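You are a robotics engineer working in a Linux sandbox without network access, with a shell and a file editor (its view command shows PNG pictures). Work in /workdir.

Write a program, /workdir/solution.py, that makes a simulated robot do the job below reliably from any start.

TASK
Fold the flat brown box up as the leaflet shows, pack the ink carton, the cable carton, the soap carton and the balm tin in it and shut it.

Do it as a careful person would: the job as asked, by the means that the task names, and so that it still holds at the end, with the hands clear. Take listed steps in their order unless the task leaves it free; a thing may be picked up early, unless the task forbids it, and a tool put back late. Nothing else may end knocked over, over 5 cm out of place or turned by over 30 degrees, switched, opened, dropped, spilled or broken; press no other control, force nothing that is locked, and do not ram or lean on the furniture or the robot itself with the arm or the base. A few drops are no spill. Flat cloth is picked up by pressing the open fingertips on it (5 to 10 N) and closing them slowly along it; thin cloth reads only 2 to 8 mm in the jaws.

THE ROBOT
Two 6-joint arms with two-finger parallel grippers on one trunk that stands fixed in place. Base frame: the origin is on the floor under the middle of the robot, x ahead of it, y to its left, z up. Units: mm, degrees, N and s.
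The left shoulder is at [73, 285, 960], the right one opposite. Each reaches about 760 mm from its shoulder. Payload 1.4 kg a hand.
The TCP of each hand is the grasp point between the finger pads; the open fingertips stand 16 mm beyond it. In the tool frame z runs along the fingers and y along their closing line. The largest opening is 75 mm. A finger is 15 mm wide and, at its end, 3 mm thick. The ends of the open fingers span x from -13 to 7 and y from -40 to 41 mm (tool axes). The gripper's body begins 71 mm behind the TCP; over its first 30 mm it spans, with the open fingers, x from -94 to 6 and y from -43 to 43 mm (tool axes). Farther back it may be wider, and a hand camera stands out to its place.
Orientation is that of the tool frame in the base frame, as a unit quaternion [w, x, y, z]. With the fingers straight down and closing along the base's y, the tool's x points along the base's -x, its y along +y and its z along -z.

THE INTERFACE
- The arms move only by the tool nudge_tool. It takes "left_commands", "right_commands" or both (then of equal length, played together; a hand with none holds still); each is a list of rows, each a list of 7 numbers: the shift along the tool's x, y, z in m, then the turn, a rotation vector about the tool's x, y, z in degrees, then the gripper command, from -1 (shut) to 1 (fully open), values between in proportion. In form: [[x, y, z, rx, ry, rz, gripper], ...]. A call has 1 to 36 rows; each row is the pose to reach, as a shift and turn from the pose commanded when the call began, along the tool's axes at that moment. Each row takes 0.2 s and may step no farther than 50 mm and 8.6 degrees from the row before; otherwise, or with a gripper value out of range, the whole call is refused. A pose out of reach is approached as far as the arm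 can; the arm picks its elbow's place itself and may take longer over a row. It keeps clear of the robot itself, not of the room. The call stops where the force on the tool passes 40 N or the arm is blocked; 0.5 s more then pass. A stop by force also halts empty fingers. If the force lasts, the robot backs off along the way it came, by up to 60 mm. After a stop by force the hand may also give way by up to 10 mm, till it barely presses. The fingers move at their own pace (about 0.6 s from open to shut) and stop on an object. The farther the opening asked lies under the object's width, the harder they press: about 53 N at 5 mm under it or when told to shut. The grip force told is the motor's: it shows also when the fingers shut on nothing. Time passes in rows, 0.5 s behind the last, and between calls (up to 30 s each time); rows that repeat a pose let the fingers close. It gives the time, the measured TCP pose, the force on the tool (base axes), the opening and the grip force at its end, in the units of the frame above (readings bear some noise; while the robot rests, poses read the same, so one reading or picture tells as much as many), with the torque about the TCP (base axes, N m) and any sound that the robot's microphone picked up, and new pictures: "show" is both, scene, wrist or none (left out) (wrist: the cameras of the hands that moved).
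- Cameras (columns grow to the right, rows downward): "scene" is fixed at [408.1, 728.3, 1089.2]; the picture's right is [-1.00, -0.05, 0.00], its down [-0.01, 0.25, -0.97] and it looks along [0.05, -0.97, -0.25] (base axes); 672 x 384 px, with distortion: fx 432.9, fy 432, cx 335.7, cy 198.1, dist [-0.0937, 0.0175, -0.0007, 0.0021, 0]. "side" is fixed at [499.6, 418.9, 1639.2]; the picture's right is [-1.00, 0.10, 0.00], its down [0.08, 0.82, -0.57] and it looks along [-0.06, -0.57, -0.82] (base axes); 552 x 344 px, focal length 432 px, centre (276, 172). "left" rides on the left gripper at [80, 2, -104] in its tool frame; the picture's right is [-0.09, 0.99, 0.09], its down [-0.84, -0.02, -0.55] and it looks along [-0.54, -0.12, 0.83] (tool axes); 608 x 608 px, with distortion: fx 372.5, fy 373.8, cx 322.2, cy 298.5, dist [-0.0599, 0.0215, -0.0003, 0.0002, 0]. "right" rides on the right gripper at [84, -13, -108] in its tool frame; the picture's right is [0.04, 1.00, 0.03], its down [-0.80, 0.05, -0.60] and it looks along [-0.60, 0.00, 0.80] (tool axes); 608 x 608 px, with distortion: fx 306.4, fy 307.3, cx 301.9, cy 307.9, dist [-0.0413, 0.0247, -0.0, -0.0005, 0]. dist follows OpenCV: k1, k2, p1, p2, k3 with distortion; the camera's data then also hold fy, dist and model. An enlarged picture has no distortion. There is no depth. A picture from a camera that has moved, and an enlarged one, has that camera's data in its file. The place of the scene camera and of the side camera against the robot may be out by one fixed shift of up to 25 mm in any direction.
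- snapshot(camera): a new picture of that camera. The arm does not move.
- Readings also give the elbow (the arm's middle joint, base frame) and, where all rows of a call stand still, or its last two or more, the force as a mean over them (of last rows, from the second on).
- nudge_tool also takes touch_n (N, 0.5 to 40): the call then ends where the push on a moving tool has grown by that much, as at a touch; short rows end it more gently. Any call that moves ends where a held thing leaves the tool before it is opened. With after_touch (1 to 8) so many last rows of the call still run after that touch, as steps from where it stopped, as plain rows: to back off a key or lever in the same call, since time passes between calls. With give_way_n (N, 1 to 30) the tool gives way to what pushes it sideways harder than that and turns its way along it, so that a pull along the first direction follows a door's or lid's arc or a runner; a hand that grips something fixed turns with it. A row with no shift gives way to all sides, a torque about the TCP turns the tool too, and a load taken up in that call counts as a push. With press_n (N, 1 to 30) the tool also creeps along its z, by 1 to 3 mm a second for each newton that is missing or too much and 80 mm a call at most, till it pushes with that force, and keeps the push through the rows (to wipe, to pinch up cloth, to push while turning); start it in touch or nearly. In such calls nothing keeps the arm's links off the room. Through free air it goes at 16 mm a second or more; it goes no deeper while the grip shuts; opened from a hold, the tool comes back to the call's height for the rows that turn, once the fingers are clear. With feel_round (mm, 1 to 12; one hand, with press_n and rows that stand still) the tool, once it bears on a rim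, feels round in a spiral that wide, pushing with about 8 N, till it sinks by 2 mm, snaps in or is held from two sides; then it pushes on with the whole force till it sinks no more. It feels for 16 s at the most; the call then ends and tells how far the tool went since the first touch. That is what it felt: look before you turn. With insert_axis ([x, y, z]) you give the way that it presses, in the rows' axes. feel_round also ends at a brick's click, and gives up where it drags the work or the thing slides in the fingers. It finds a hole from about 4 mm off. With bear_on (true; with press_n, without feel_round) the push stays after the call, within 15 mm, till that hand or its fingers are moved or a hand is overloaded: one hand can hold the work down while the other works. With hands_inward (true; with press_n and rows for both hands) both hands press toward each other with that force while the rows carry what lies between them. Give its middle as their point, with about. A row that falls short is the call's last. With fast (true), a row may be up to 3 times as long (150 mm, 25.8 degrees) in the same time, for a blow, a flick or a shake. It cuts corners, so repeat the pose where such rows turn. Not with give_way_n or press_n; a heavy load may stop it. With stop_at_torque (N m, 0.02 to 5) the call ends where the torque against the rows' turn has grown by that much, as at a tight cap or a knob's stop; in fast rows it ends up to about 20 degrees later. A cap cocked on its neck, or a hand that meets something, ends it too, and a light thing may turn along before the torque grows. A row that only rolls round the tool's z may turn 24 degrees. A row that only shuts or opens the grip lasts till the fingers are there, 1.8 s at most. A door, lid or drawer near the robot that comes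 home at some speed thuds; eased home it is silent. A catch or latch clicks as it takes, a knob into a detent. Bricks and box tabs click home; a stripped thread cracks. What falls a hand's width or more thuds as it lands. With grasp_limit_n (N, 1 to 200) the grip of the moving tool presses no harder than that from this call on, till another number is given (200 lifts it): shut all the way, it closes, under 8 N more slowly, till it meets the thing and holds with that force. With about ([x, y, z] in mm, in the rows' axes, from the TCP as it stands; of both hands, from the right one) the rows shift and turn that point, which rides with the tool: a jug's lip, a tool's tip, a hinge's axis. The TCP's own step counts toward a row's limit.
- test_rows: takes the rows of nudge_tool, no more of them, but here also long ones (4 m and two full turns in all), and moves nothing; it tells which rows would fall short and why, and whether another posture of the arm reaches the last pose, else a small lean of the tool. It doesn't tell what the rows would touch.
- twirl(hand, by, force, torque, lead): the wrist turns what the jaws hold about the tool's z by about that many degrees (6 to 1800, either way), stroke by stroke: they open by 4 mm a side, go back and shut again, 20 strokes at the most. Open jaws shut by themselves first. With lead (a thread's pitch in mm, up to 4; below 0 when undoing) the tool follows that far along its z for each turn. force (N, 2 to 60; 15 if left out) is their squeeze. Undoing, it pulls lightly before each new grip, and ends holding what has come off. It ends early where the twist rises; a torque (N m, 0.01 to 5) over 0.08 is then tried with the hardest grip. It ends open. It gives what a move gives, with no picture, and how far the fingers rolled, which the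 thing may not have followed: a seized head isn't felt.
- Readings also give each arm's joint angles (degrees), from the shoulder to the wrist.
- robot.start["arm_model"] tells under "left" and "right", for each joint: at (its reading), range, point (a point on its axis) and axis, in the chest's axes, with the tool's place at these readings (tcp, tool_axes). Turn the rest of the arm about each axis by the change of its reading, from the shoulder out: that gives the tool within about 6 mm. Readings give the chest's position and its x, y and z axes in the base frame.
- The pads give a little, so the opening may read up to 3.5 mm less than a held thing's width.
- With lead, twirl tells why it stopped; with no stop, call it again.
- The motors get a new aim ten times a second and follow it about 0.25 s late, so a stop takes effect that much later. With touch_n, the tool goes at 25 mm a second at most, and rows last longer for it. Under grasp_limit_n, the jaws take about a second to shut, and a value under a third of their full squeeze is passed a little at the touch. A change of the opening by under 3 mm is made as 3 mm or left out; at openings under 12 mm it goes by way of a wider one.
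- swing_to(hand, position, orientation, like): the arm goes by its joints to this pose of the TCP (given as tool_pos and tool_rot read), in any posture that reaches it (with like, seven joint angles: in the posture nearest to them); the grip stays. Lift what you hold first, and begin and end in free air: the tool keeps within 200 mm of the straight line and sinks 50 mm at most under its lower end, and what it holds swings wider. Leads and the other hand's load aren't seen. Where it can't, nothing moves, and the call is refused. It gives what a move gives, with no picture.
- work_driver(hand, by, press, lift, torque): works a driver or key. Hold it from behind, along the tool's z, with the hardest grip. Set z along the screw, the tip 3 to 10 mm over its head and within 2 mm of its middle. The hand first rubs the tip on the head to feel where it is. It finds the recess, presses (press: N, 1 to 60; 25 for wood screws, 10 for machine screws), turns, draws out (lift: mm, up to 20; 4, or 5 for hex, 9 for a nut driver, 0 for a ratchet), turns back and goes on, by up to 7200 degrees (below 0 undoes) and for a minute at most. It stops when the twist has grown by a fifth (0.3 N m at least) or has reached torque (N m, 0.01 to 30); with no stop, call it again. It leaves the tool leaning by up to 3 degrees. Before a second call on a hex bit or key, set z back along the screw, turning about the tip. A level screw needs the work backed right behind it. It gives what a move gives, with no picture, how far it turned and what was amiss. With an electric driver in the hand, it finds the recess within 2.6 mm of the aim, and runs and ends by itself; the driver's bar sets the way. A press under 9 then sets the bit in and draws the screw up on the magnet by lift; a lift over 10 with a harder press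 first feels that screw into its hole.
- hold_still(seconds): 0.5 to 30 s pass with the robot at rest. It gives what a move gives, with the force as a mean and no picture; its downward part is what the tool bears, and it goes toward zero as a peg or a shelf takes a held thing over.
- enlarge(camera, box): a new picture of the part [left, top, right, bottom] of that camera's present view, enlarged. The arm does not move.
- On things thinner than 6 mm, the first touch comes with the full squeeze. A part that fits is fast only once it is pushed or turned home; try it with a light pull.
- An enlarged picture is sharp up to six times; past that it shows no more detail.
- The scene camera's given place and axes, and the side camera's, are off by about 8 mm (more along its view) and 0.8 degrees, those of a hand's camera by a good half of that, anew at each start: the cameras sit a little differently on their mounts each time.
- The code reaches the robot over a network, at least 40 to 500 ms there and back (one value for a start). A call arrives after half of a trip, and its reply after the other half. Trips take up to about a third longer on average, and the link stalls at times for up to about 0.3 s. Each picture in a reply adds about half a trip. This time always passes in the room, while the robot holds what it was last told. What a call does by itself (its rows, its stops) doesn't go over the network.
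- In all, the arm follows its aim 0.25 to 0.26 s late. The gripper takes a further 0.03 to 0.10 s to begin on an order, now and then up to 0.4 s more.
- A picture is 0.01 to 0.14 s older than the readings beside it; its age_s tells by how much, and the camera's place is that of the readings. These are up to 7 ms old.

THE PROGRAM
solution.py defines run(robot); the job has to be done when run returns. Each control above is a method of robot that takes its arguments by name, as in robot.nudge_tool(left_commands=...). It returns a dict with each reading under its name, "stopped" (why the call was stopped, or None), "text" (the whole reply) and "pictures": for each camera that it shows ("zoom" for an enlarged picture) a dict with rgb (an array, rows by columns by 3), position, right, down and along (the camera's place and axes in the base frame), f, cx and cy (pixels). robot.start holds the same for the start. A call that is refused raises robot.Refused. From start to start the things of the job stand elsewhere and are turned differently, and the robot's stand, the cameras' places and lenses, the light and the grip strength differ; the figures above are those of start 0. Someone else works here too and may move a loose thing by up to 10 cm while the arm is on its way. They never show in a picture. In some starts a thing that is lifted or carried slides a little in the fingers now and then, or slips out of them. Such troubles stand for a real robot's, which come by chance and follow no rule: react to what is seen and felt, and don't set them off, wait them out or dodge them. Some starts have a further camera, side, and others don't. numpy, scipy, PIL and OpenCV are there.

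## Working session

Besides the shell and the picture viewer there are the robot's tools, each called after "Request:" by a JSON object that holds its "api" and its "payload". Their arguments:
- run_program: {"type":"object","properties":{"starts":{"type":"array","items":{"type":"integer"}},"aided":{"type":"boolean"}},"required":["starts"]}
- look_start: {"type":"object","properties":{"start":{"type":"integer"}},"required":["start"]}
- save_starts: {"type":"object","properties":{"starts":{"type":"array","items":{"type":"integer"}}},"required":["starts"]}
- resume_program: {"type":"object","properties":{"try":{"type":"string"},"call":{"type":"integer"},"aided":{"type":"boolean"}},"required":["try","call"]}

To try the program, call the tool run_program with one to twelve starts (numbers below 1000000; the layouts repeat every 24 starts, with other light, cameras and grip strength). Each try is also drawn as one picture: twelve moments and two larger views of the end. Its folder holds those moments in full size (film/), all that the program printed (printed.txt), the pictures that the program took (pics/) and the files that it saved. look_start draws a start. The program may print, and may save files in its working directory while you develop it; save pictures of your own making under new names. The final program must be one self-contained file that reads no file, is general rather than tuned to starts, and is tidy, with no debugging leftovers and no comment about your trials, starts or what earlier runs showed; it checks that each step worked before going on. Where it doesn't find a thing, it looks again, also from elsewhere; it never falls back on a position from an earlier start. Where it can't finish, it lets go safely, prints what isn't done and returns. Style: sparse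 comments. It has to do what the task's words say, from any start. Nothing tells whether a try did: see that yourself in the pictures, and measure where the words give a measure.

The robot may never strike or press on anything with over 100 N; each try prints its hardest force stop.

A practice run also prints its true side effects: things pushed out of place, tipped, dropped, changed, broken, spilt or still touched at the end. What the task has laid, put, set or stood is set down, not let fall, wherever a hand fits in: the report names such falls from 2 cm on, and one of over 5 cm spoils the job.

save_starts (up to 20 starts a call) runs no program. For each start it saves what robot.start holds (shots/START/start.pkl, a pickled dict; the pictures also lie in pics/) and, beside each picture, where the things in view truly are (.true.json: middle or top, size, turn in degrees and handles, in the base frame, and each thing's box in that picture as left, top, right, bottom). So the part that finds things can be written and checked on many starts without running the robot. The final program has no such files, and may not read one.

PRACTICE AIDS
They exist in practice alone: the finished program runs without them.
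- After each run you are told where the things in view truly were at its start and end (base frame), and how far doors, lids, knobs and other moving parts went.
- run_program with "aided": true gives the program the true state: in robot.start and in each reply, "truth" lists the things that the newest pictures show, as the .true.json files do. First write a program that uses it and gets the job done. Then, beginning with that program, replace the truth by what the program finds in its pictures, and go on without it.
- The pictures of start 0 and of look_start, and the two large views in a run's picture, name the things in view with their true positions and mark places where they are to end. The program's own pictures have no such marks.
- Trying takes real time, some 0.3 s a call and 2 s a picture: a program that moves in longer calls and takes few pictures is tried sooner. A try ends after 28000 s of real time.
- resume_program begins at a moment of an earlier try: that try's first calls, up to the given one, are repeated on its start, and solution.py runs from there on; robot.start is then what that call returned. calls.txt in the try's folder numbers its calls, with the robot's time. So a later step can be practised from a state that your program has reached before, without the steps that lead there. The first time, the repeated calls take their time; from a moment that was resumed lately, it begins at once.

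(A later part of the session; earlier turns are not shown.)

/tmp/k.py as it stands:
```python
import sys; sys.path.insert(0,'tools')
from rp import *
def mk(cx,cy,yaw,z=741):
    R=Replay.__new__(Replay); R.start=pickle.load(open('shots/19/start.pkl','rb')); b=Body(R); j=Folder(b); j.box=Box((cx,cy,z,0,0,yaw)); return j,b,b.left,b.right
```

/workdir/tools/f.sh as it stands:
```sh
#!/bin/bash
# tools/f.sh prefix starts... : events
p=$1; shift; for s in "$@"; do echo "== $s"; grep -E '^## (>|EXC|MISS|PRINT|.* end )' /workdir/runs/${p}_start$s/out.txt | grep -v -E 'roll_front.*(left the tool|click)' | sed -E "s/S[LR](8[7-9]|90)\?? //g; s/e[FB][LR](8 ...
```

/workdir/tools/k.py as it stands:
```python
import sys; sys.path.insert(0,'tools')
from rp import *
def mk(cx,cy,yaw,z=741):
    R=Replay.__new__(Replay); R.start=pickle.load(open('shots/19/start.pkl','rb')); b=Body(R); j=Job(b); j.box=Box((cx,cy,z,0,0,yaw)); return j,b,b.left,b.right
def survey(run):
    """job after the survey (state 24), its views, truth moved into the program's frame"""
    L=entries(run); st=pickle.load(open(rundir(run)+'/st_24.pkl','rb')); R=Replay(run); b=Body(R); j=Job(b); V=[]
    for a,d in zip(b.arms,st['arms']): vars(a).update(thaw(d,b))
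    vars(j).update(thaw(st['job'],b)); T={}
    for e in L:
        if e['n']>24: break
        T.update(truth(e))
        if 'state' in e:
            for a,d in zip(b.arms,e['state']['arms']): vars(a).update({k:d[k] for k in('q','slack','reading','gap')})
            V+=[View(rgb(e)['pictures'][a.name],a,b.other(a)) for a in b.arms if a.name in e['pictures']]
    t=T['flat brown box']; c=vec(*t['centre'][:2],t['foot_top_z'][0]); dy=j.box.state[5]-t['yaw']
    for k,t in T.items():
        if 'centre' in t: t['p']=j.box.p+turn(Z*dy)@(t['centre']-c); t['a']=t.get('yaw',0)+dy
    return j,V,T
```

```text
truly, parts that move: flat brown box right front ear turns from 90 (shut) to 0 (open) degrees: -0 at the start, -70.4 to 151.3 on the way, 89.6 at the end; flat brown box right side turns from 90 (shut) to 0 (open) degrees: -0 at the start, -0 to 158.5 on the way, 89.3 at the end; flat brown box right back ear turns from 90 (shut) to 0 (open) degrees: -0 at the start, -70.3 to 150 on the way, 89.4 at the end; flat brown box front wall turns from 90 (shut) to 0 (open) degrees: -0.1 at the start, -0.1 to 90.5 on the way, 89.4 at the end; flat brown box wall top turns from 90 (shut) to 0 (open) degrees: 0 at the start, 0 to 98.2 on the way, 88.4 at the end; flat brown box inner wall turns from 90 (shut) to 0 (open) degrees: 0 at the start, 0 to 108.3 on the way, 90.8 at the end; flat brown box back wall turns from 90 (shut) to 0 (open) degrees: -0.1 at the start, -1 to 90.5 on the way, 87.6 at the end; flat brown box right lid wing turns from 90 (shut) to 0 (open) degrees: 0 at the start, 0 to 172 on the way, 92.7 at the end

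start 12: the program ran to its end; ended at 939 s after 386 calls; force stops 0; side effects: none; picture: runs/064_start12/film.png
truly, at the start (base frame, mm): flat brown box middle [376.0, -98.0, 749.0], turned -75.0 degrees; ink carton middle [371.0, 131.0, 757.0], turned -107.0 degrees; flat brown box inside top [378.0, -97.0, 751.0], turned -75.0 degrees; cable carton middle [563.0, 121.0, 757.0], turned -118.0 degrees; soap carton middle [462.0, -346.0, 756.0], turned 163.0 degrees; balm tin middle [247.0, -316.0, 756.0], turned -102.0 degrees; flat brown box right front ear middle [319.0, -239.0, 749.0], turned to -0.0 degrees (shut 90.0, open 0.0); flat brown box right side middle [408.0, -215.0, 749.0], turned to 0.0 degrees (shut 90.0, open 0.0); flat brown box right back ear middle [496.0, -191.0, 749.0], turned to 0.0 degrees (shut 90.0, open 0.0); flat brown box front wall middle [288.0, -122.0, 749.0], turned to -0.0 degrees (shut 90.0, open 0.0); flat brown box wall top middle [260.0, -129.0, 749.0], turned to -0.0 degrees (shut 90.0, open 0.0); flat brown box inner wall middle [234.0, -137.0, 749.0], turned to -0.0 degrees (shut 90.0, open 0.0); flat brown box back wall middle [465.0, -74.0, 749.0], turned to -0.0 degrees (shut 90.0, open 0.0); flat brown box right lid wing middle [580.0, -157.0, 749.0], turned to 0.0 degrees (shut 90.0, open 0.0); wheel tyre middle [561.0, 561.0, 760.0], turned -78.0 degrees; flat brown box lid middle [548.0, -51.0, 749.0], turned to -0.0 degrees (shut 90.0, open 0.0)
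truly, at the end (base frame, mm): flat brown box middle [381.0, -7.0, 749.0], turned -90.0 degrees; ink carton middle [392.0, -41.0, 760.0], turned -90.0 degrees; flat brown box inside top [383.0, -7.0, 751.0], turned -90.0 degrees; cable carton middle [393.0, 35.0, 760.0], turned -89.0 degrees; soap carton middle [393.0, -45.0, 779.0], turned 92.0 degrees; balm tin middle [390.0, 31.0, 778.0], turned -7.0 degrees; flat brown box right side middle [382.0, -103.0, 774.0], turned to 89.5 degrees (shut 90.0, open 0.0); flat brown box left side middle [380.0, 90.0, 774.0], turned to 89.5 degrees (shut 90.0, open 0.0); flat brown box right lid wing middle [386.0, -98.0, 779.0], turned to 92.4 degrees (shut 90.0, open 0.0); flat brown box left lid wing middle [385.0, 86.0, 779.0], turned to 87.9 degrees (shut 90.0, open 0.0); flat brown box right front ear middle [318.0, -75.0, 774.0], turned to 89.6 degrees (shut 90.0, open 0.0); flat brown box left front ear middle [317.0, 60.0, 774.0], turned to 89.6 degrees (shut 90.0, open 0.0); flat brown box right back ear middle [445.0, -75.0, 774.0], turned to 89.4 degrees (shut 90.0, open 0.0); flat brown box left back ear middle [444.0, 63.0, 774.0], turned to 89.4 degrees (shut 90.0, open 0.0); flat brown box wall top middle [317.0, -7.0, 799.0], turned to 87.8 degrees (shut 90.0, open 0.0); flat brown box front wall middle [314.0, -7.0, 774.0], turned to 89.4 degrees (shut 90.0, open 0.0)
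truly, parts that move: flat brown box right front ear turns from 90 (shut) to 0 (open) degrees: -0 at the start, -64 to 149.5 on the way, 89.6 at the end; flat brown box right side turns from 90 (shut) to 0 (open) degrees: 0 at the start, 0 to 156.6 on the way, 89.5 at the end; flat brown box right back ear turns from 90 (shut) to 0 (open) degrees: 0 at the start, -64 to 149.2 on the way, 89.4 at the end; flat brown box front wall turns from 90 (shut) to 0 (open) degrees: -0 at the start, -0 to 90.5 on the way, 89.4 at the end; flat brown box wall top turns from 90 (shut) to 0 (open) degrees: -0 at the start, -0 to 98.3 on the way, 87.8 at the end; flat brown box inner wall turns from 90 (shut) to 0 (open) degrees: -0 at the start, -0 to 109.8 on the way, 91.4 at the end; flat brown box back wall turns from 90 (shut) to 0 (open) degrees: -0 at the start, -0.9 to 90.5 on the way, 87.5 at the end; flat brown box right lid wing turns from 90 (shut) to 0 (open) degrees: 0 at the start, 0 to 172 on the way, 92.4 at the end

start 13: the program ran to its end; ended at 970 s after 414 calls; force stops 0; side effects: none; picture: runs/064_start13/film.png
truly, at the start (base frame, mm): flat brown box middle [456.0, -62.0, 745.0], turned -116.0 degrees; ink carton middle [322.0, 160.0, 752.0], turned 77.0 degrees; flat brown box inside top [458.0, -62.0, 746.0], turned -116.0 degrees; cable carton middle [583.0, 139.0, 752.0], turned -25.0 degrees; soap carton middle [495.0, -277.0, 753.0], turned -93.0 degrees; balm tin middle [405.0, -294.0, 752.0], turned -54.0 degrees; flat brown box right side middle [402.0, -171.0, 745.0], turned to 0.0 degrees (shut 90.0, open 0.0); flat brown box right front ear middle [319.0, -130.0, 745.0], turned to -0.0 degrees (shut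 90.0, open 0.0); flat brown box right back ear middle [484.0, -211.0, 745.0], turned to 0.0 degrees (shut 90.0, open 0.0); flat brown box front wall middle [374.0, -21.0, 745.0], turned to -0.0 degrees (shut 90.0, open 0.0); flat brown box inner wall middle [323.0, 4.0, 745.0], turned to -0.0 degrees (shut 90.0, open 0.0); flat brown box wall top middle [348.0, -9.0, 745.0], turned to -0.0 degrees (shut 90.0, open 0.0); flat brown box back wall middle [538.0, -102.0, 745.0], turned to -0.0 degrees (shut 90.0, open 0.0); flat brown box left front ear middle [427.0, 88.0, 745.0], turned to -0.0 degrees (shut 90.0, open 0.0); flat brown box right lid wing middle [570.0, -241.0, 745.0], turned to 0.0 degrees (shut 90.0, open 0.0); flat brown box lid middle [616.0, -140.0, 745.0], turned to -0.0 degrees (shut 90.0, open 0.0)
truly, at the end (base frame, mm): flat brown box middle [361.0, 61.0, 745.0], turned -82.0 degrees; ink carton middle [376.0, 24.0, 755.0], turned 99.0 degrees; flat brown box inside top [363.0, 62.0, 746.0], turned -82.0 degrees; cable carton middle [362.0, 99.0, 755.0], turned -80.0 degrees; soap carton middle [386.0, 21.0, 774.0], turned -81.0 degrees; flat brown box left lid wing middle [350.0, 171.0, 804.0], turned to -8.6 degrees (shut 90.0, open 0.0); flat brown box left side middle [348.0, 157.0, 770.0], turned to 89.1 degrees (shut 90.0, open 0.0); flat brown box left front ear middle [289.0, 119.0, 770.0], turned to 89.6 degrees (shut 90.0, open 0.0); flat brown box left back ear middle [414.0, 139.0, 770.0], turned to 89.4 degrees (shut 90.0, open 0.0); flat brown box wall top middle [298.0, 52.0, 795.0], turned to 87.7 degrees (shut 90.0, open 0.0); flat brown box lid middle [369.0, 62.0, 801.0], turned to 86.4 degrees (shut 90.0, open 0.0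); flat brown box lid flap middle [307.0, 54.0, 787.0], turned to 91.8 degrees (shut 90.0, open 0.0); flat brown box inner wall middle [302.0, 53.0, 770.0], turned to 91.4 degrees (shut 90.0, open 0.0); flat brown box front wall middle [295.0, 52.0, 770.0], turned to 89.4 degrees (shut 90.0, open 0.0); hub cover middle [552.0, 266.0, 756.0], turned 132.0 degrees; flat brown box back wall middle [428.0, 71.0, 770.0], turned to 87.5 degrees (shut 90.0, open 0.0)
truly, parts that move: flat brown box right side turns from 90 (shut) to 0 (open) degrees: 0 at the start, 0 to 157.4 on the way, 89.2 at the end; flat brown box right front ear turns from 90 (shut) to 0 (open) degrees: -0 at the start, -66.4 to 153 on the way, 89.6 at the end; flat brown box right back ear turns from 90 (shut) to 0 (open) degrees: 0 at the start, -66.4 to 155.5 on the way, 89.4 at the end; flat brown box front wall turns from 90 (shut) to 0 (open) degrees: -0 at the start, -0 to 90.6 on the way, 89.4 at the end; flat brown box inner wall turns from 90 (shut) to 0 (open) degrees: -0 at the start, -0 to 110.3 on the way, 91.4 at the end; flat brown box wall top turns from 90 (shut) to 0 (open) degrees: -0 at the start, -0 to 98.1 on the way, 87.7 at the end; flat brown box back wall turns from 90 (shut) to 0 (open) degrees: -0 at the start, -0.9 to 90.6 on the way, 87.5 at the end; flat brown box left front ear turns from 90 (shut) to 0 (open) degrees: -0 at the start, -71.3 to 149.3 on the way, 89.6 at the end

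start 14: the program ran to its end; ended at 1115 s after 452 calls; force stops 0; side effects: none; picture: runs/064_start14/film.png
truly, at the start (base frame, mm): flat brown box middle [374.0, 135.0, 735.0], turned -90.0 degrees; ink carton middle [638.0, 364.0, 742.0], turned -4.0 degrees; flat brown box inside top [376.0, 135.0, 737.0], turned -90.0 degrees; cable carton middle [405.0, 354.0, 742.0], turned 104.0 degrees; soap carton middle [527.0, -69.0, 744.0], turned -110.0 degrees; balm tin middle [405.0, -89.0, 743.0], turned -1.0 degrees; flat brown box left side middle [375.0, 256.0, 735.0], turned to 0.0 degrees (shut 90.0, open 0.0); flat brown box left front ear middle [282.0, 256.0, 735.0], turned to -0.0 degrees (shut 90.0, open 0.0); flat brown box left back ear middle [466.0, 256.0, 735.0], turned to 0.0 degrees (shut 90.0, open 0.0); hub cover middle [503.0, 448.0, 746.0], turned 146.0 degrees; flat brown box front wall middle [283.0, 135.0, 735.0], turned to -0.0 degrees (shut 90.0, open 0.0); flat brown box back wall middle [466.0, 135.0, 735.0], turned to -0.0 degrees (shut 90.0, open 0.0); flat brown box left lid wing middle [556.0, 245.0, 735.0], turned to 0.0 degrees (shut 90.0, open 0.0); flat brown box wall top middle [254.0, 135.0, 735.0], turned to -0.0 degrees (shut 90.0, open 0.0); flat brown box inner wall middle [226.0, 135.0, 735.0], turned to -0.0 degrees (shut 90.0, open 0.0); flat brown box lid middle [553.0, 134.0, 735.0], turned to -0.0 degrees (shut 90.0, open 0.0)
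truly, at the end (base frame, mm): flat brown box middle [317.0, 21.0, 735.0], turned -85.0 degrees; ink carton middle [322.0, 60.0, 745.0], turned -85.0 degrees; flat brown box inside top [319.0, 21.0, 737.0], turned -85.0 degrees; cable carton middle [324.0, -12.0, 745.0], turned 95.0 degrees; soap carton middle [321.0, 62.0, 763.0], turned -86.0 degrees; balm tin middle [328.0, -11.0, 762.0], turned 36.0 degrees; flat brown box left side middle [308.0, 117.0, 761.0], turned to 89.2 degrees (shut 90.0, open 0.0); flat brown box left lid wing middle [312.0, 110.0, 768.0], turned to 99.1 degrees (shut 90.0, open 0.0); flat brown box right lid wing middle [331.0, -88.0, 792.0], turned to -19.3 degrees (shut 90.0, open 0.0); hub cover middle [503.0, 448.0, 746.0], turned 146.0 degrees; flat brown box left front ear middle [248.0, 83.0, 761.0], turned to 89.6 degrees (shut 90.0, open 0.0); flat brown box left back ear middle [374.0, 95.0, 761.0], turned to 89.5 degrees (shut 90.0, open 0.0); flat brown box right side middle [326.0, -75.0, 761.0], turned to 89.2 degrees (shut 90.0, open 0.0); flat brown box right front ear middle [260.0, -52.0, 761.0], turned to 89.6 degrees (shut 90.0, open 0.0); flat brown box lid middle [323.0, 22.0, 786.0], turned to 91.5 degrees (shut 90.0, open 0.0); flat brown box wall top middle [254.0, 15.0, 786.0], turned to 89.3 degrees (shut 90.0, open 0.0)
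truly, parts that move: flat brown box left side turns from 90 (shut) to 0 (open) degrees: 0 at the start, 0 to 159 on the way, 89.2 at the end; flat brown box left front ear turns from 90 (shut) to 0 (open) degrees: -0 at the start, -72 to 148.2 on the way, 89.6 at the end; flat brown box left back ear turns from 90 (shut) to 0 (open) degrees: 0 at the start, -71.9 to 148.6 on the way, 89.5 at the end; flat brown box front wall turns from 90 (shut) to 0 (open) degrees: -0 at the start, -0 to 90.6 on the way, 89.4 at the end; flat brown box back wall turns from 90 (shut) to 0 (open) degrees: -0 at the start, -0.9 to 90.5 on the way, 88 at the end; flat brown box left lid wing turns from 90 (shut) to 0 (open) degrees: 0 at the start, -0.3 to 167.8 on the way, 99.1 at the end; flat brown box wall top turns from 90 (shut) to 0 (open) degrees: -0 at the start, -0 to 98.3 on the way, 89.3 at the end; flat brown box inner wall turns from 90 (shut) to 0 (open) degrees: -0 at the start, -0 to 104.9 on the way, 89.9 at the end
Stopped: the lid does not stay shut. Not done: shutting the lid.

start 17: the program ran to its end; ended at 892 s after 375 calls; force stops 0; side effects: none; picture: runs/064_start17/film.png
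truly, at the start (base frame, mm): flat brown box middle [435.0, 22.0, 750.0], turned -70.0 degrees; ink carton middle [602.0, -121.0, 758.0], turned 66.0 degrees; flat brown box inside top [436.0, 23.0, 752.0], turned -70.0 degrees; cable carton middle [353.0, 266.0, 758.0], turned 174.0 degrees; soap carton middle [376.0, -192.0, 758.0], turned -109.0 degrees; balm tin middle [445.0, 296.0, 758.0], turned -83.0 degrees; flat brown box left front ear middle [307.0, 105.0, 750.0], turned to -0.0 degrees (shut 90.0, open 0.0); flat brown box inner wall middle [296.0, -28.0, 750.0], turned to -0.0 degrees (shut 90.0, open 0.0); flat brown box wall top middle [322.0, -19.0, 750.0], turned to -0.0 degrees (shut 90.0, open 0.0); flat brown box front wall middle [349.0, -9.0, 750.0], turned to -0.0 degrees (shut 90.0, open 0.0); flat brown box left side middle [393.0, 137.0, 750.0], turned to 0.0 degrees (shut 90.0, open 0.0); flat brown box right front ear middle [389.0, -123.0, 750.0], turned to -0.0 degrees (shut 90.0, open 0.0); flat brown box right side middle [476.0, -92.0, 750.0], turned to 0.0 degrees (shut 90.0, open 0.0); flat brown box left back ear middle [479.0, 168.0, 750.0], turned to 0.0 degrees (shut 90.0, open 0.0); flat brown box back wall middle [521.0, 54.0, 750.0], turned to -0.0 degrees (shut 90.0, open 0.0); flat brown box right back ear middle [562.0, -61.0, 750.0], turned to 0.0 degrees (shut 90.0, open 0.0)
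truly, at the end (base frame, mm): flat brown box middle [353.0, 66.0, 750.0], turned -78.0 degrees; ink carton middle [369.0, 27.0, 761.0], turned 101.0 degrees; flat brown box inside top [355.0, 67.0, 752.0], turned -78.0 degrees; cable carton middle [355.0, 107.0, 761.0], turned -77.0 degrees; soap carton middle [374.0, 27.0, 779.0], turned -76.0 degrees; balm tin middle [356.0, 105.0, 780.0], turned -69.0 degrees; flat brown box left lid wing middle [332.0, 174.0, 807.0], turned to -17.0 degrees (shut 90.0, open 0.0); flat brown box left side middle [333.0, 161.0, 776.0], turned to 89.1 degrees (shut 90.0, open 0.0); flat brown box left front ear middle [277.0, 119.0, 776.0], turned to 89.6 degrees (shut 90.0, open 0.0); flat brown box left back ear middle [401.0, 147.0, 776.0], turned to 89.8 degrees (shut 90.0, open 0.0); flat brown box lid middle [358.0, 67.0, 801.0], turned to 88.8 degrees (shut 90.0, open 0.0); flat brown box wall top middle [291.0, 53.0, 801.0], turned to 87.9 degrees (shut 90.0, open 0.0); flat brown box lid flap middle [298.0, 54.0, 782.0], turned to 91.3 degrees (shut 90.0, open 0.0); flat brown box inner wall middle [295.0, 54.0, 776.0], turned to 91.2 degrees (shut 90.0, open 0.0); flat brown box front wall middle [288.0, 52.0, 776.0], turned to 89.4 degrees (shut 90.0, open 0.0); flat brown box back wall middle [418.0, 80.0, 776.0], turned to 90.2 degrees (shut 90.0, open 0.0)
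truly, parts that move: flat brown box left front ear turns from 90 (shut) to 0 (open) degrees: -0 at the start, -71.7 to 146.3 on the way, 89.6 at the end; flat brown box inner wall turns from 90 (shut) to 0 (open) degrees: -0 at the start, -0 to 109 on the way, 91.2 at the end; flat brown box wall top turns from 90 (shut) to 0 (open) degrees: -0 at the start, -0 to 98.1 on the way, 87.9 at the end; flat brown box front wall turns from 90 (shut) to 0 (open) degrees: -0 at the start, -0 to 90.5 on the way, 89.4 at the end; flat brown box left side turns from 90 (shut) to 0 (open) degrees: 0 at the start, 0 to 158.9 on the way, 89.1 at the end; flat brown box right front ear turns from 90 (shut) to 0 (open) degrees: -0 at the start, -71.3 to 151.3 on the way, 89.6 at the end; flat brown box right side turns from 90 (shut) to 0 (open) degrees: 0 at the start, 0 to 158.8 on the way, 89.2 at the end; flat brown box left back ear turns from 90 (shut) to 0 (open) degrees: 0 at the start, -71.6 to 142.5 on the way, 89.8 at the end

start 1: the program ran to its end; ended at 908 s after 380 calls; force stops 0; side effects: none; picture: runs/064_start1/film.png
truly, at the start (base frame, mm): flat brown box middle [408.0, -52.0, 742.0], turned -101.0 degrees; ink carton middle [316.0, 234.0, 749.0], turned 39.0 degrees; flat brown box inside top [410.0, -52.0, 743.0], turned -101.0 degrees; cable carton middle [437.0, 270.0, 749.0], turned 11.0 degrees; soap carton middle [528.0, -237.0, 750.0], turned 112.0 degrees; balm tin middle [626.0, -198.0, 752.0], turned -93.0 degrees; flat brown box left front ear middle [340.0, 85.0, 742.0], turned to -0.0 degrees (shut 90.0, open 0.0); flat brown box left side middle [431.0, 68.0, 742.0], turned to -0.0 degrees (shut 90.0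, open 0.0); flat brown box wall top middle [290.0, -29.0, 742.0], turned to 0.0 degrees (shut 90.0, open 0.0); flat brown box inner wall middle [263.0, -24.0, 742.0], turned to 0.0 degrees (shut 90.0, open 0.0); flat brown box front wall middle [318.0, -35.0, 742.0], turned to 0.0 degrees (shut 90.0, open 0.0); flat brown box left back ear middle [521.0, 51.0, 742.0], turned to 0.0 degrees (shut 90.0, open 0.0); flat brown box back wall middle [499.0, -69.0, 742.0], turned to -0.0 degrees (shut 90.0, open 0.0); flat brown box right front ear middle [295.0, -154.0, 742.0], turned to 0.0 degrees (shut 90.0, open 0.0); hub cover middle [544.0, 310.0, 754.0], turned 148.0 degrees; flat brown box right side middle [386.0, -171.0, 742.0], turned to 0.0 degrees (shut 90.0, open 0.0)
truly, at the end (base frame, mm): flat brown box middle [365.0, -15.0, 742.0], turned -90.0 degrees; ink carton middle [371.0, -49.0, 752.0], turned 89.0 degrees; flat brown box inside top [367.0, -15.0, 743.0], turned -90.0 degrees; cable carton middle [369.0, 26.0, 752.0], turned 91.0 degrees; soap carton middle [374.0, -52.0, 769.0], turned 90.0 degrees; balm tin middle [376.0, 24.0, 769.0], turned -109.0 degrees; flat brown box right side middle [365.0, -111.0, 767.0], turned to 89.5 degrees (shut 90.0, open 0.0); flat brown box right lid wing middle [369.0, -106.0, 772.0], turned to 92.8 degrees (shut 90.0, open 0.0); flat brown box right front ear middle [302.0, -82.0, 767.0], turned to 89.6 degrees (shut 90.0, open 0.0); flat brown box left side middle [366.0, 82.0, 767.0], turned to 89.5 degrees (shut 90.0, open 0.0); flat brown box left lid wing middle [370.0, 75.0, 772.0], turned to 97.1 degrees (shut 90.0, open 0.0); flat brown box left front ear middle [302.0, 53.0, 767.0], turned to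 89.6 degrees (shut 90.0, open 0.0); hub cover middle [544.0, 310.0, 754.0], turned 148.0 degrees; flat brown box right back ear middle [428.0, -84.0, 767.0], turned to 89.4 degrees (shut 90.0, open 0.0); flat brown box wall top middle [302.0, -15.0, 792.0], turned to 88.1 degrees (shut 90.0, open 0.0); flat brown box left back ear middle [429.0, 54.0, 767.0], turned to 89.4 degrees (shut 90.0, open 0.0)
truly, parts that move: flat brown box left front ear turns from 90 (shut) to 0 (open) degrees: -0 at the start, -69.7 to 147.4 on the way, 89.6 at the end; flat brown box left side turns from 90 (shut) to 0 (open) degrees: -0 at the start, -0 to 158.3 on the way, 89.5 at the end; flat brown box wall top turns from 90 (shut) to 0 (open) degrees: 0 at the start, 0 to 98.2 on the way, 88.1 at the end; flat brown box inner wall turns from 90 (shut) to 0 (open) degrees: 0 at the start, 0 to 108.1 on the way, 91 at the end; flat brown box front wall turns from 90 (shut) to 0 (open) degrees: 0 at the start, 0 to 90.5 on the way, 89.4 at the end; flat brown box left back ear turns from 90 (shut) to 0 (open) degrees: 0 at the start, -69.6 to 150.7 on the way, 89.4 at the end; flat brown box back wall turns from 90 (shut) to 0 (open) degrees: -0 at the start, -0.9 to 90.5 on the way, 87.6 at the end; flat brown box right front ear turns from 90 (shut) to 0 (open) degrees: 0 at the start, -72.6 to 154.1 on the way, 89.6 at the end

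start 4: the program ran to its end; ended at 1032 s after 396 calls; force stops 0; side effects: none; picture: runs/064_start4/film.png
truly, at the start (base frame, mm): flat brown box middle [400.0, -104.0, 739.0], turned -119.0 degrees; ink carton middle [253.0, 73.0, 746.0], turned -98.0 degrees; flat brown box inside top [401.0, -105.0, 740.0], turned -119.0 degrees; cable carton middle [379.0, 120.0, 746.0], turned -172.0 degrees; soap carton middle [372.0, -306.0, 746.0], turned -115.0 degrees; balm tin middle [516.0, -313.0, 749.0], turned 123.0 degrees; flat brown box inner wall middle [270.0, -32.0, 739.0], turned to 0.0 degrees (shut 90.0, open 0.0); flat brown box wall top middle [295.0, -46.0, 739.0], turned to 0.0 degrees (shut 90.0, open 0.0); flat brown box left front ear middle [377.0, 47.0, 739.0], turned to -0.0 degrees (shut 90.0, open 0.0); flat brown box front wall middle [319.0, -59.0, 739.0], turned to 0.0 degrees (shut 90.0, open 0.0); flat brown box right front ear middle [260.0, -166.0, 739.0], turned to -0.0 degrees (shut 90.0, open 0.0); flat brown box right side middle [341.0, -210.0, 739.0], turned to -0.0 degrees (shut 90.0, open 0.0); flat brown box left side middle [458.0, 3.0, 739.0], turned to 0.0 degrees (shut 90.0, open 0.0); flat brown box right back ear middle [421.0, -254.0, 739.0], turned to 0.0 degrees (shut 90.0, open 0.0); flat brown box back wall middle [480.0, -148.0, 739.0], turned to 0.0 degrees (shut 90.0, open 0.0); flat brown box left back ear middle [538.0, -41.0, 739.0], turned to 0.0 degrees (shut 90.0, open 0.0)
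truly, at the end (base frame, mm): flat brown box middle [358.0, -5.0, 739.0], turned -89.0 degrees; ink carton middle [364.0, -41.0, 749.0], turned -89.0 degrees; flat brown box inside top [359.0, -5.0, 740.0], turned -89.0 degrees; cable carton middle [367.0, 35.0, 749.0], turned -88.0 degrees; balm tin middle [368.0, 29.0, 767.0], turned 92.0 degrees; flat brown box right side middle [360.0, -101.0, 764.0], turned to 89.8 degrees (shut 90.0, open 0.0); flat brown box right lid wing middle [363.0, -96.0, 772.0], turned to 93.9 degrees (shut 90.0, open 0.0); flat brown box right front ear middle [296.0, -73.0, 764.0], turned to 89.6 degrees (shut 90.0, open 0.0); flat brown box left side middle [356.0, 92.0, 764.0], turned to 89.4 degrees (shut 90.0, open 0.0); flat brown box left lid wing middle [360.0, 84.0, 772.0], turned to 99.0 degrees (shut 90.0, open 0.0); flat brown box left front ear middle [293.0, 61.0, 764.0], turned to 89.6 degrees (shut 90.0, open 0.0); flat brown box left back ear middle [420.0, 65.0, 764.0], turned to 89.4 degrees (shut 90.0, open 0.0); flat brown box wall top middle [294.0, -6.0, 789.0], turned to 89.1 degrees (shut 90.0, open 0.0); flat brown box lid flap middle [302.0, -6.0, 771.0], turned to 88.4 degrees (shut 90.0, open 0.0); flat brown box front wall middle [291.0, -6.0, 764.0], turned to 89.4 degrees (shut 90.0, open 0.0); flat brown box inner wall middle [298.0, -6.0, 764.0], turned to 90.1 degrees (shut 90.0, open 0.0)
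truly, parts that move: flat brown box inner wall turns from 90 (shut) to 0 (open) degrees: 0 at the start, 0 to 108.4 on the way, 90.1 at the end; flat brown box wall top turns from 90 (shut) to 0 (open) degrees: 0 at the start, 0 to 98.2 on the way, 89.1 at the end; flat brown box left front ear turns from 90 (shut) to 0 (open) degrees: -0 at the start, -69 to 150.6 on the way, 89.6 at the end; flat brown box front wall turns from 90 (shut) to 0 (open) degrees: 0 at the start, 0 to 90.5 on the way, 89.4 at the end; flat brown box right front ear turns from 90 (shut) to 0 (open) degrees: -0 at the start, -73.4 to 149.8 on the way, 89.6 at the end; flat brown box right side turns from 90 (shut) to 0 (open) degrees: -0 at the start, -0 to 159.4 on the way, 89.8 at the end; flat brown box left side turns from 90 (shut) to 0 (open) degrees: 0 at the start, 0 to 158.1 on the way, 89.4 at the end; flat brown box right back ear turns from 90 (shut) to 0 (open) degrees: 0 at the start, -73.3 to 146.8 on the way, 89.4 at the end

start 9: the program ran to its end; ended at 918 s after 383 calls; force stops 0; side effects: none; picture: runs/064_start9/film.png
truly, at the start (base frame, mm): flat brown box middle [404.0, -78.0, 739.0], turned -69.0 degrees; ink carton middle [531.0, 103.0, 749.0], turned 58.0 degrees; flat brown box inside top [405.0, -77.0, 740.0], turned -69.0 degrees; cable carton middle [382.0, -295.0, 746.0], turned 19.0 degrees; soap carton middle [349.0, 178.0, 746.0], turned -115.0 degrees; balm tin middle [476.0, -278.0, 746.0], turned 149.0 degrees; flat brown box left front ear middle [274.0, 3.0, 739.0], turned to -0.0 degrees (shut 90.0, open 0.0); flat brown box left side middle [360.0, 36.0, 739.0], turned to 0.0 degrees (shut 90.0, open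 0.0); flat brown box right front ear middle [361.0, -224.0, 739.0], turned to -0.0 degrees (shut 90.0, open 0.0); flat brown box front wall middle [318.0, -111.0, 739.0], turned to -0.0 degrees (shut 90.0, open 0.0); flat brown box wall top middle [292.0, -121.0, 739.0], turned to -0.0 degrees (shut 90.0, open 0.0); flat brown box inner wall middle [266.0, -131.0, 739.0], turned to -0.0 degrees (shut 90.0, open 0.0); flat brown box left back ear middle [445.0, 69.0, 739.0], turned to 0.0 degrees (shut 90.0, open 0.0); flat brown box right side middle [448.0, -191.0, 739.0], turned to 0.0 degrees (shut 90.0, open 0.0); flat brown box back wall middle [489.0, -45.0, 739.0], turned to -0.0 degrees (shut 90.0, open 0.0); flat brown box left lid wing middle [533.0, 91.0, 739.0], turned to -0.0 degrees (shut 90.0, open 0.0)
truly, at the end (base frame, mm): flat brown box middle [368.0, -10.0, 739.0], turned -90.0 degrees; ink carton middle [373.0, 30.0, 749.0], turned 89.0 degrees; flat brown box inside top [370.0, -10.0, 740.0], turned -90.0 degrees; cable carton middle [378.0, -49.0, 749.0], turned 90.0 degrees; soap carton middle [378.0, 30.0, 767.0], turned -89.0 degrees; balm tin middle [382.0, -50.0, 766.0], turned 146.0 degrees; flat brown box right side middle [369.0, -107.0, 764.0], turned to 89.2 degrees (shut 90.0, open 0.0); flat brown box right lid wing middle [371.0, -101.0, 770.0], turned to 92.9 degrees (shut 90.0, open 0.0); flat brown box right front ear middle [305.0, -78.0, 764.0], turned to 89.6 degrees (shut 90.0, open 0.0); flat brown box left side middle [368.0, 87.0, 764.0], turned to 89.2 degrees (shut 90.0, open 0.0); flat brown box left lid wing middle [371.0, 80.0, 770.0], turned to 96.7 degrees (shut 90.0, open 0.0); flat brown box left front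 ear middle [305.0, 58.0, 764.0], turned to 89.6 degrees (shut 90.0, open 0.0); hub cover middle [541.0, 234.0, 750.0], turned 36.0 degrees; flat brown box right back ear middle [432.0, -78.0, 764.0], turned to 89.5 degrees (shut 90.0, open 0.0); flat brown box wall top middle [305.0, -10.0, 789.0], turned to 87.9 degrees (shut 90.0, open 0.0); flat brown box left back ear middle [432.0, 59.0, 764.0], turned to 89.5 degrees (shut 90.0, open 0.0)
truly, parts that move: flat brown box left front ear turns from 90 (shut) to 0 (open) degrees: -0 at the start, -70.8 to 147.2 on the way, 89.6 at the end; flat brown box left side turns from 90 (shut) to 0 (open) degrees: 0 at the start, 0 to 158.6 on the way, 89.2 at the end; flat brown box right front ear turns from 90 (shut) to 0 (open) degrees: -0 at the start, -71 to 151.4 on the way, 89.6 at the end; flat brown box front wall turns from 90 (shut) to 0 (open) degrees: -0 at the start, -0 to 90.5 on the way, 89.4 at the end; flat brown box wall top turns from 90 (shut) to 0 (open) degrees: -0 at the start, -0 to 97.4 on the way, 87.9 at the end; flat brown box inner wall turns from 90 (shut) to 0 (open) degrees: -0 at the start, -0 to 110.1 on the way, 91.3 at the end; flat brown box left back ear turns from 90 (shut) to 0 (open) degrees: 0 at the start, -70.7 to 150.4 on the way, 89.5 at the end; flat brown box right side turns from 90 (shut) to 0 (open) degrees: 0 at the start, 0 to 158.7 on the way, 89.2 at the end
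```

```bash
cd /workdir; python tools/hemerr.py 064; tools/f.sh 064 6 14 10 11 4; for s in 13 17; do echo; grep -E '^[0-9]+ .*(hem|fold_flap|lower_lid|shut|twist)' runs/064_start$s/out.txt | sed -E 's/S[LR][0-9]+ //g; s/e[FB][LR][0-9]+ //g; s/ [FTI](8[6-9]|9[0-2])//g' | tail -24 | cut -c1-160; done
```

```text
064_start1 r w62 front 28 tip 37 rear -16 x138 y184 B59+31 ->172 | l w61 front 24 tip 37 rear -20 x-134 y182 B62+28 ->162
064_start10 r w61 front 23 tip 37 rear -21 x130 y179 B72+18 ->172 | l w61 front 23 tip 37 rear -21 x-136 y177 B74+16 ->158
064_start11 r w62 front 29 tip 37 rear -15 x135 y182 B64+27 ->172 | l w60 front 23 tip 37 rear -21 x-134 y181 B67+24 ->161
064_start12 r w60 front 18 tip 37 rear -26 x137 y178 B73+18 ->172 | l w61 front 31 tip 37 rear -13 x-132 y178 B74+17 ->163
064_start13 r w62 front 30 tip 38 rear -14 x136 y181 B63+27 ->172 | l w60 front 22 tip 37 rear -22 x-133 y180 B67+23 ->60
064_start14 r w62 front 20 tip 38 rear -24 x136 y183 B60+31 ->62 | l w60 front 28 tip 37 rear -15 x-133 y182 B63+28 ->168
064_start17 r w61 front 25 tip 37 rear -19 x134 y178 B73+17 ->172 | l w60 front 21 tip 37 rear -23 x-133 y178 B74+16 ->60
064_start4 r w62 front 24 tip 38 rear -20 x136 y182 B60+30 ->172 | l w61 front 25 tip 37 rear -18 x-133 y181 B64+27 ->164
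064_start9 r w62 front 27 tip 38 rear -17 x135 y184 B58+32 ->172 | l w60 front 21 tip 37 rear -23 x-134 y183 B61+30 ->161
== 6
> 85 shift/carry (left hand): the force on the tool passed its limit at 42 N (the readings are from after the stop)
PRINT Stopped: the goods could not be cleared away from the box. 
MISS 136 None
141 314s end | 452,73,733,-99,0 
== 14
MISS 382 Missed('the lid does not stay shut')
MISS 402 Missed('the lid does not stay shut')
MISS 422 Missed('the lid does not stay shut')
PRINT Stopped: the lid does not stay shut. 
MISS 448 None
452 1114s end | 317,21,735,-85,0 F89? T89 I90? B88? L92 fl88? wL99 wR-19
== 10
384 1009s end | 360,18,741,-87,0 F89? T90 I89? B87? L90 fl89 wL95 wR94
== 11
377 959s end | 375,-6,746,-89,0 F89 T88 I91? B88? L93? fl87? wL97 wR93
== 4
396 1032s end | 358,-5,739,-89,0 F89? T89 I90? B87? L91? fl88 wL99 wR94

385 close_lid/fold_flap L -65,86,114 d 1,3,2 f -2,-1,1 g13 | 364,-16,745,-80,0 B68 L20 wL60 wR98
386 fold_flap/hop R 61,76,222 d 1,-2,-4 f 1,-1,5 g59 | 364,-16,745,-80,0 B68 L20 wL60 wR98
387 close_lid/fold_flap R 45,83,180 d 1,-1,-3 f 1,-1,6 g8 | 363,-14,745,-82,0 B69 L20 fl3 wL60 wR98
389 fold_flap/twist L -74,140,89 d -8,16,-8 f 6,-4,-1 g12 R 42,136,148 d -2,-1,-3 f 1,0,1 g2 | 366,-4,745,-86,0 B40 L26 fl102 wL60 wR98
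390 fold_flap/twist L -67,89,112 d -1,7,0 f 0,-2,-1 g13 R 42,73,176 d -3,-1,-1 f -1,7,-4 g2 | 374,-3,745,-83,0 B67 L26 fl52 wL60 wR98
391 close_lid/fold_flap R 61,39,202 d 0,1,1 f -1,4,-2 g30 | 374,-3,745,-83,0 B67 L26 fl52 wL60 wR98
392 close_lid/lower_lid R 115,10,209 d -1,1,0 f 0,0,-1 g51 | 374,-3,745,-83,0 B68 L26 fl52 wL60 wR98
393 close_lid/lower_lid L -68,55,110 d -2,-2,-1 f 2,1,-1 g13 | 374,-3,745,-83,0 B84 L27 fl52 wL60 wR98
394 close_lid/lower_lid L -67,32,103 d -1,-2,-1 f 2,1,-1 g13 | 373,-3,745,-82,0 B90 L37 fl52 wL60 wR98
395 close_lid/lower_lid L -66,22,97 d 0,3,6 f 5,3,-3 g13 | 373,-3,745,-82,0 B90 L52 fl52 wL40
396 close_lid/lower_lid R -4,-18,169 d 0,2,1 f -1,0,-2 g51 | 373,-3,745,-82,0 B90 L53 fl52 wL39 wR98
397 close_lid/lower_lid R -2,-25,120 d 3,-1,-2 f 0,0,-2 g51 | 373,-3,745,-82,0 B90 L53 fl52 wL39 wR98
398 close_lid/lower_lid L -135,14,94 d 5,3,12 f -2,-1,-3 g58 | 363,59,745,-81,0 B91 L71 fl52 wL13 wR98
399 close_lid/shut L -136,100,90 d 0,0,1 f 0,0,0 g0 R 1,-35,101 d 6,0,-2 f -1,1,-2 g51 | 363,59,745,-81,0 B84 L65 fl61 wR98
400 close_lid/shut L 4,77,40 d 0,2,0 f 1,0,-1 g0 | 363,59,745,-81,0 B84 L65 fl61 wR98
401 close_lid/shut L 1,69,38 d -3,-7,-1 f -1,-4,2 g0 R 3,-29,90 d 7,2,-3 f -2,5,-4 g38 | 364,59,745,-81,0 B85 L70 fl104 wR98
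402 close_lid/shut L 0,68,39 d -3,-8,0 f -1,-4,3 g0 R 2,-27,90 d 7,3,-2 f -1,5,-3 g38 | 364,60,745,-81,1 B85 L70 fl109 wR98
403 close_lid/shut L 0,67,40 d -3,-8,0 f -1,-5,2 g0 R 2,-27,91 d 6,4,-1 f -1,5,-3 g38 | 364,60,746,-81,1 B85 L69 fl113 wR98
404 close_lid/shut R 3,-31,83 d 7,4,0 f -3,8,-7 g38 | 362,60,745,-81,1 B86 L74 fl113 wR98
405 close_lid/shut R 2,-30,72 d 6,7,1 f -2,5,-5 g37 | 360,61,745,-81,0 B86 L75 fl125 wR98
406 close_lid/shut L 5,76,42 d 1,0,3 f 1,0,-1 g0 R -3,-38,75 d 2,6,-1 f 0,-1,-1 g51 | 361,61,745,-82,0 B86 L79 fl94 wR98
407 close_lid/shut R -3,-43,57 d 2,3,-1 f -1,0,-5 g51 | 361,61,745,-82,0 B87 L91 fl88 wR96
408 close_lid/shut L 4,93,40 d 0,-2,1 f 0,0,0 g0 R -2,-43,57 d 2,3,-1 f -1,-1,-4 g51 | 361,61,745,-82,0 B88 L92 fl88 wR96
409 close_lid/shut R -3,-45,79 d 1,1,0 f -2,0,-3 g51 | 361,61,745,-82,0 B88 L86 fl92 wR96

345 fold_wings/hem L -65,84,115 d 1,3,3 f -1,0,0 g19 R 86,61,121 d -5,3,1 f 1,-3,4 g2 | 352,-1,751,-79,0 B74 L16 wL60 wR103
346 fold_wings/hem L -65,84,114 d 1,1,2 f -1,0,0 g13 | 352,-1,750,-79,0 B74 L16 wL60 wR103
348 close_lid/fold_flap L -65,84,113 d 1,1,1 f -1,0,0 g13 | 352,-1,750,-79,0 B72 L14 wL60 wR98
349 fold_flap/hop R 60,79,227 d 0,1,2 f -1,1,-5 g59 | 352,-1,750,-79,0 B72 L14 wL60 wR98
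350 close_lid/fold_flap R 44,83,180 d -1,-1,-3 f 0,0,2 g9 | 349,5,750,-84,0 B73 L15 wL60 wR98
352 fold_flap/twist L -72,135,88 d -6,11,-9 f 4,-3,1 g12 R 45,137,152 d 0,0,0 f 0,3,0 g2 | 351,10,751,-87,0 B48 L16 fl104 wL60 wR98
353 fold_flap/twist L -68,87,113 d -2,4,1 f 3,-1,-2 g13 R 47,75,177 d 3,1,-1 f 0,0,0 g2 | 359,5,750,-83,0 B73 L18 fl55 wL60 wR98
354 close_lid/fold_flap R 61,40,202 d 1,1,1 f 0,-2,2 g30 | 359,4,750,-83,0 B73 L18 fl55 wL60 wR98
355 close_lid/lower_lid R 117,8,208 d 1,-1,-1 f 0,0,2 g52 | 359,4,750,-83,0 B73 L18 fl55 wL60 wR98
356 close_lid/lower_lid L -67,57,111 d -1,0,0 f -1,0,1 g13 | 359,4,750,-83,0 B87 L19 fl55 wL60 wR98
357 close_lid/lower_lid L -66,33,103 d 0,-1,-1 f -1,0,1 g13 | 358,4,750,-82,0 B90 L34 fl55 wL60 wR98
358 close_lid/lower_lid L -66,22,98 d 0,3,7 f 1,0,-1 g13 | 354,0,750,-80,0 B90 L43 fl55 wL59 wR98
359 close_lid/lower_lid R -4,-19,170 d 0,2,1 f 0,0,-1 g52 | 354,0,750,-80,0 B90 L44 fl55 wL59 wR98
360 close_lid/lower_lid R -2,-27,121 d 2,-3,-1 f 0,0,-2 g52 | 354,0,750,-80,0 B90 L46 fl73 wL53 wR98
361 close_lid/lower_lid L -133,16,100 d 7,5,19 f -5,-3,-3 g58 | 348,64,750,-77,0 B90 L57 fl58 wL32 wR98
362 close_lid/shut L -138,100,90 d -1,-1,1 f 0,0,0 g0 R -2,-32,103 d 2,3,-1 f -1,1,-4 g49 | 348,64,750,-77,0 B90 L57 fl77 wR98
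363 close_lid/shut L 4,77,40 d 0,2,1 f 0,0,0 g0 | 348,64,750,-77,0 B90 L57 fl77 wR98
364 close_lid/shut L 1,66,38 d -3,-9,-1 f -2,-3,3 g0 R -2,-29,93 d 2,2,0 f -1,6,-6 g38 | 348,64,750,-77,0 B90 L63 fl110 wR98
365 close_lid/shut R -1,-31,83 d 4,3,0 f -1,5,-4 g37 | 348,64,750,-77,0 B90 L67 fl114 wR98
366 close_lid/shut R 0,-34,71 d 4,3,-1 f 0,4,-2 g37 | 348,64,750,-77,0 B90 L73 fl113 wR98
367 close_lid/shut L 5,75,40 d 1,0,1 f -1,0,1 g0 R -5,-37,76 d -1,7,0 f 0,-1,-2 g51 | 353,66,750,-78,0 B90 L76 fl98 wR98
368 close_lid/shut R -4,-39,58 d 0,7,-1 f 0,-1,-3 g51 | 353,66,750,-78,0 B90 L89 fl91 wR98
369 close_lid/shut L 4,95,40 d 0,-1,1 f 1,0,-1 g0 R -4,-39,57 d 0,7,-1 f 0,-1,-2 g51 | 353,66,750,-78,0 B90 L89 fl91 wR98
370 close_lid/shut R -4,-44,78 d 0,2,0 f -1,0,-3 g51 | 353,66,750,-78,0 B90 L89 fl91 wR98
```

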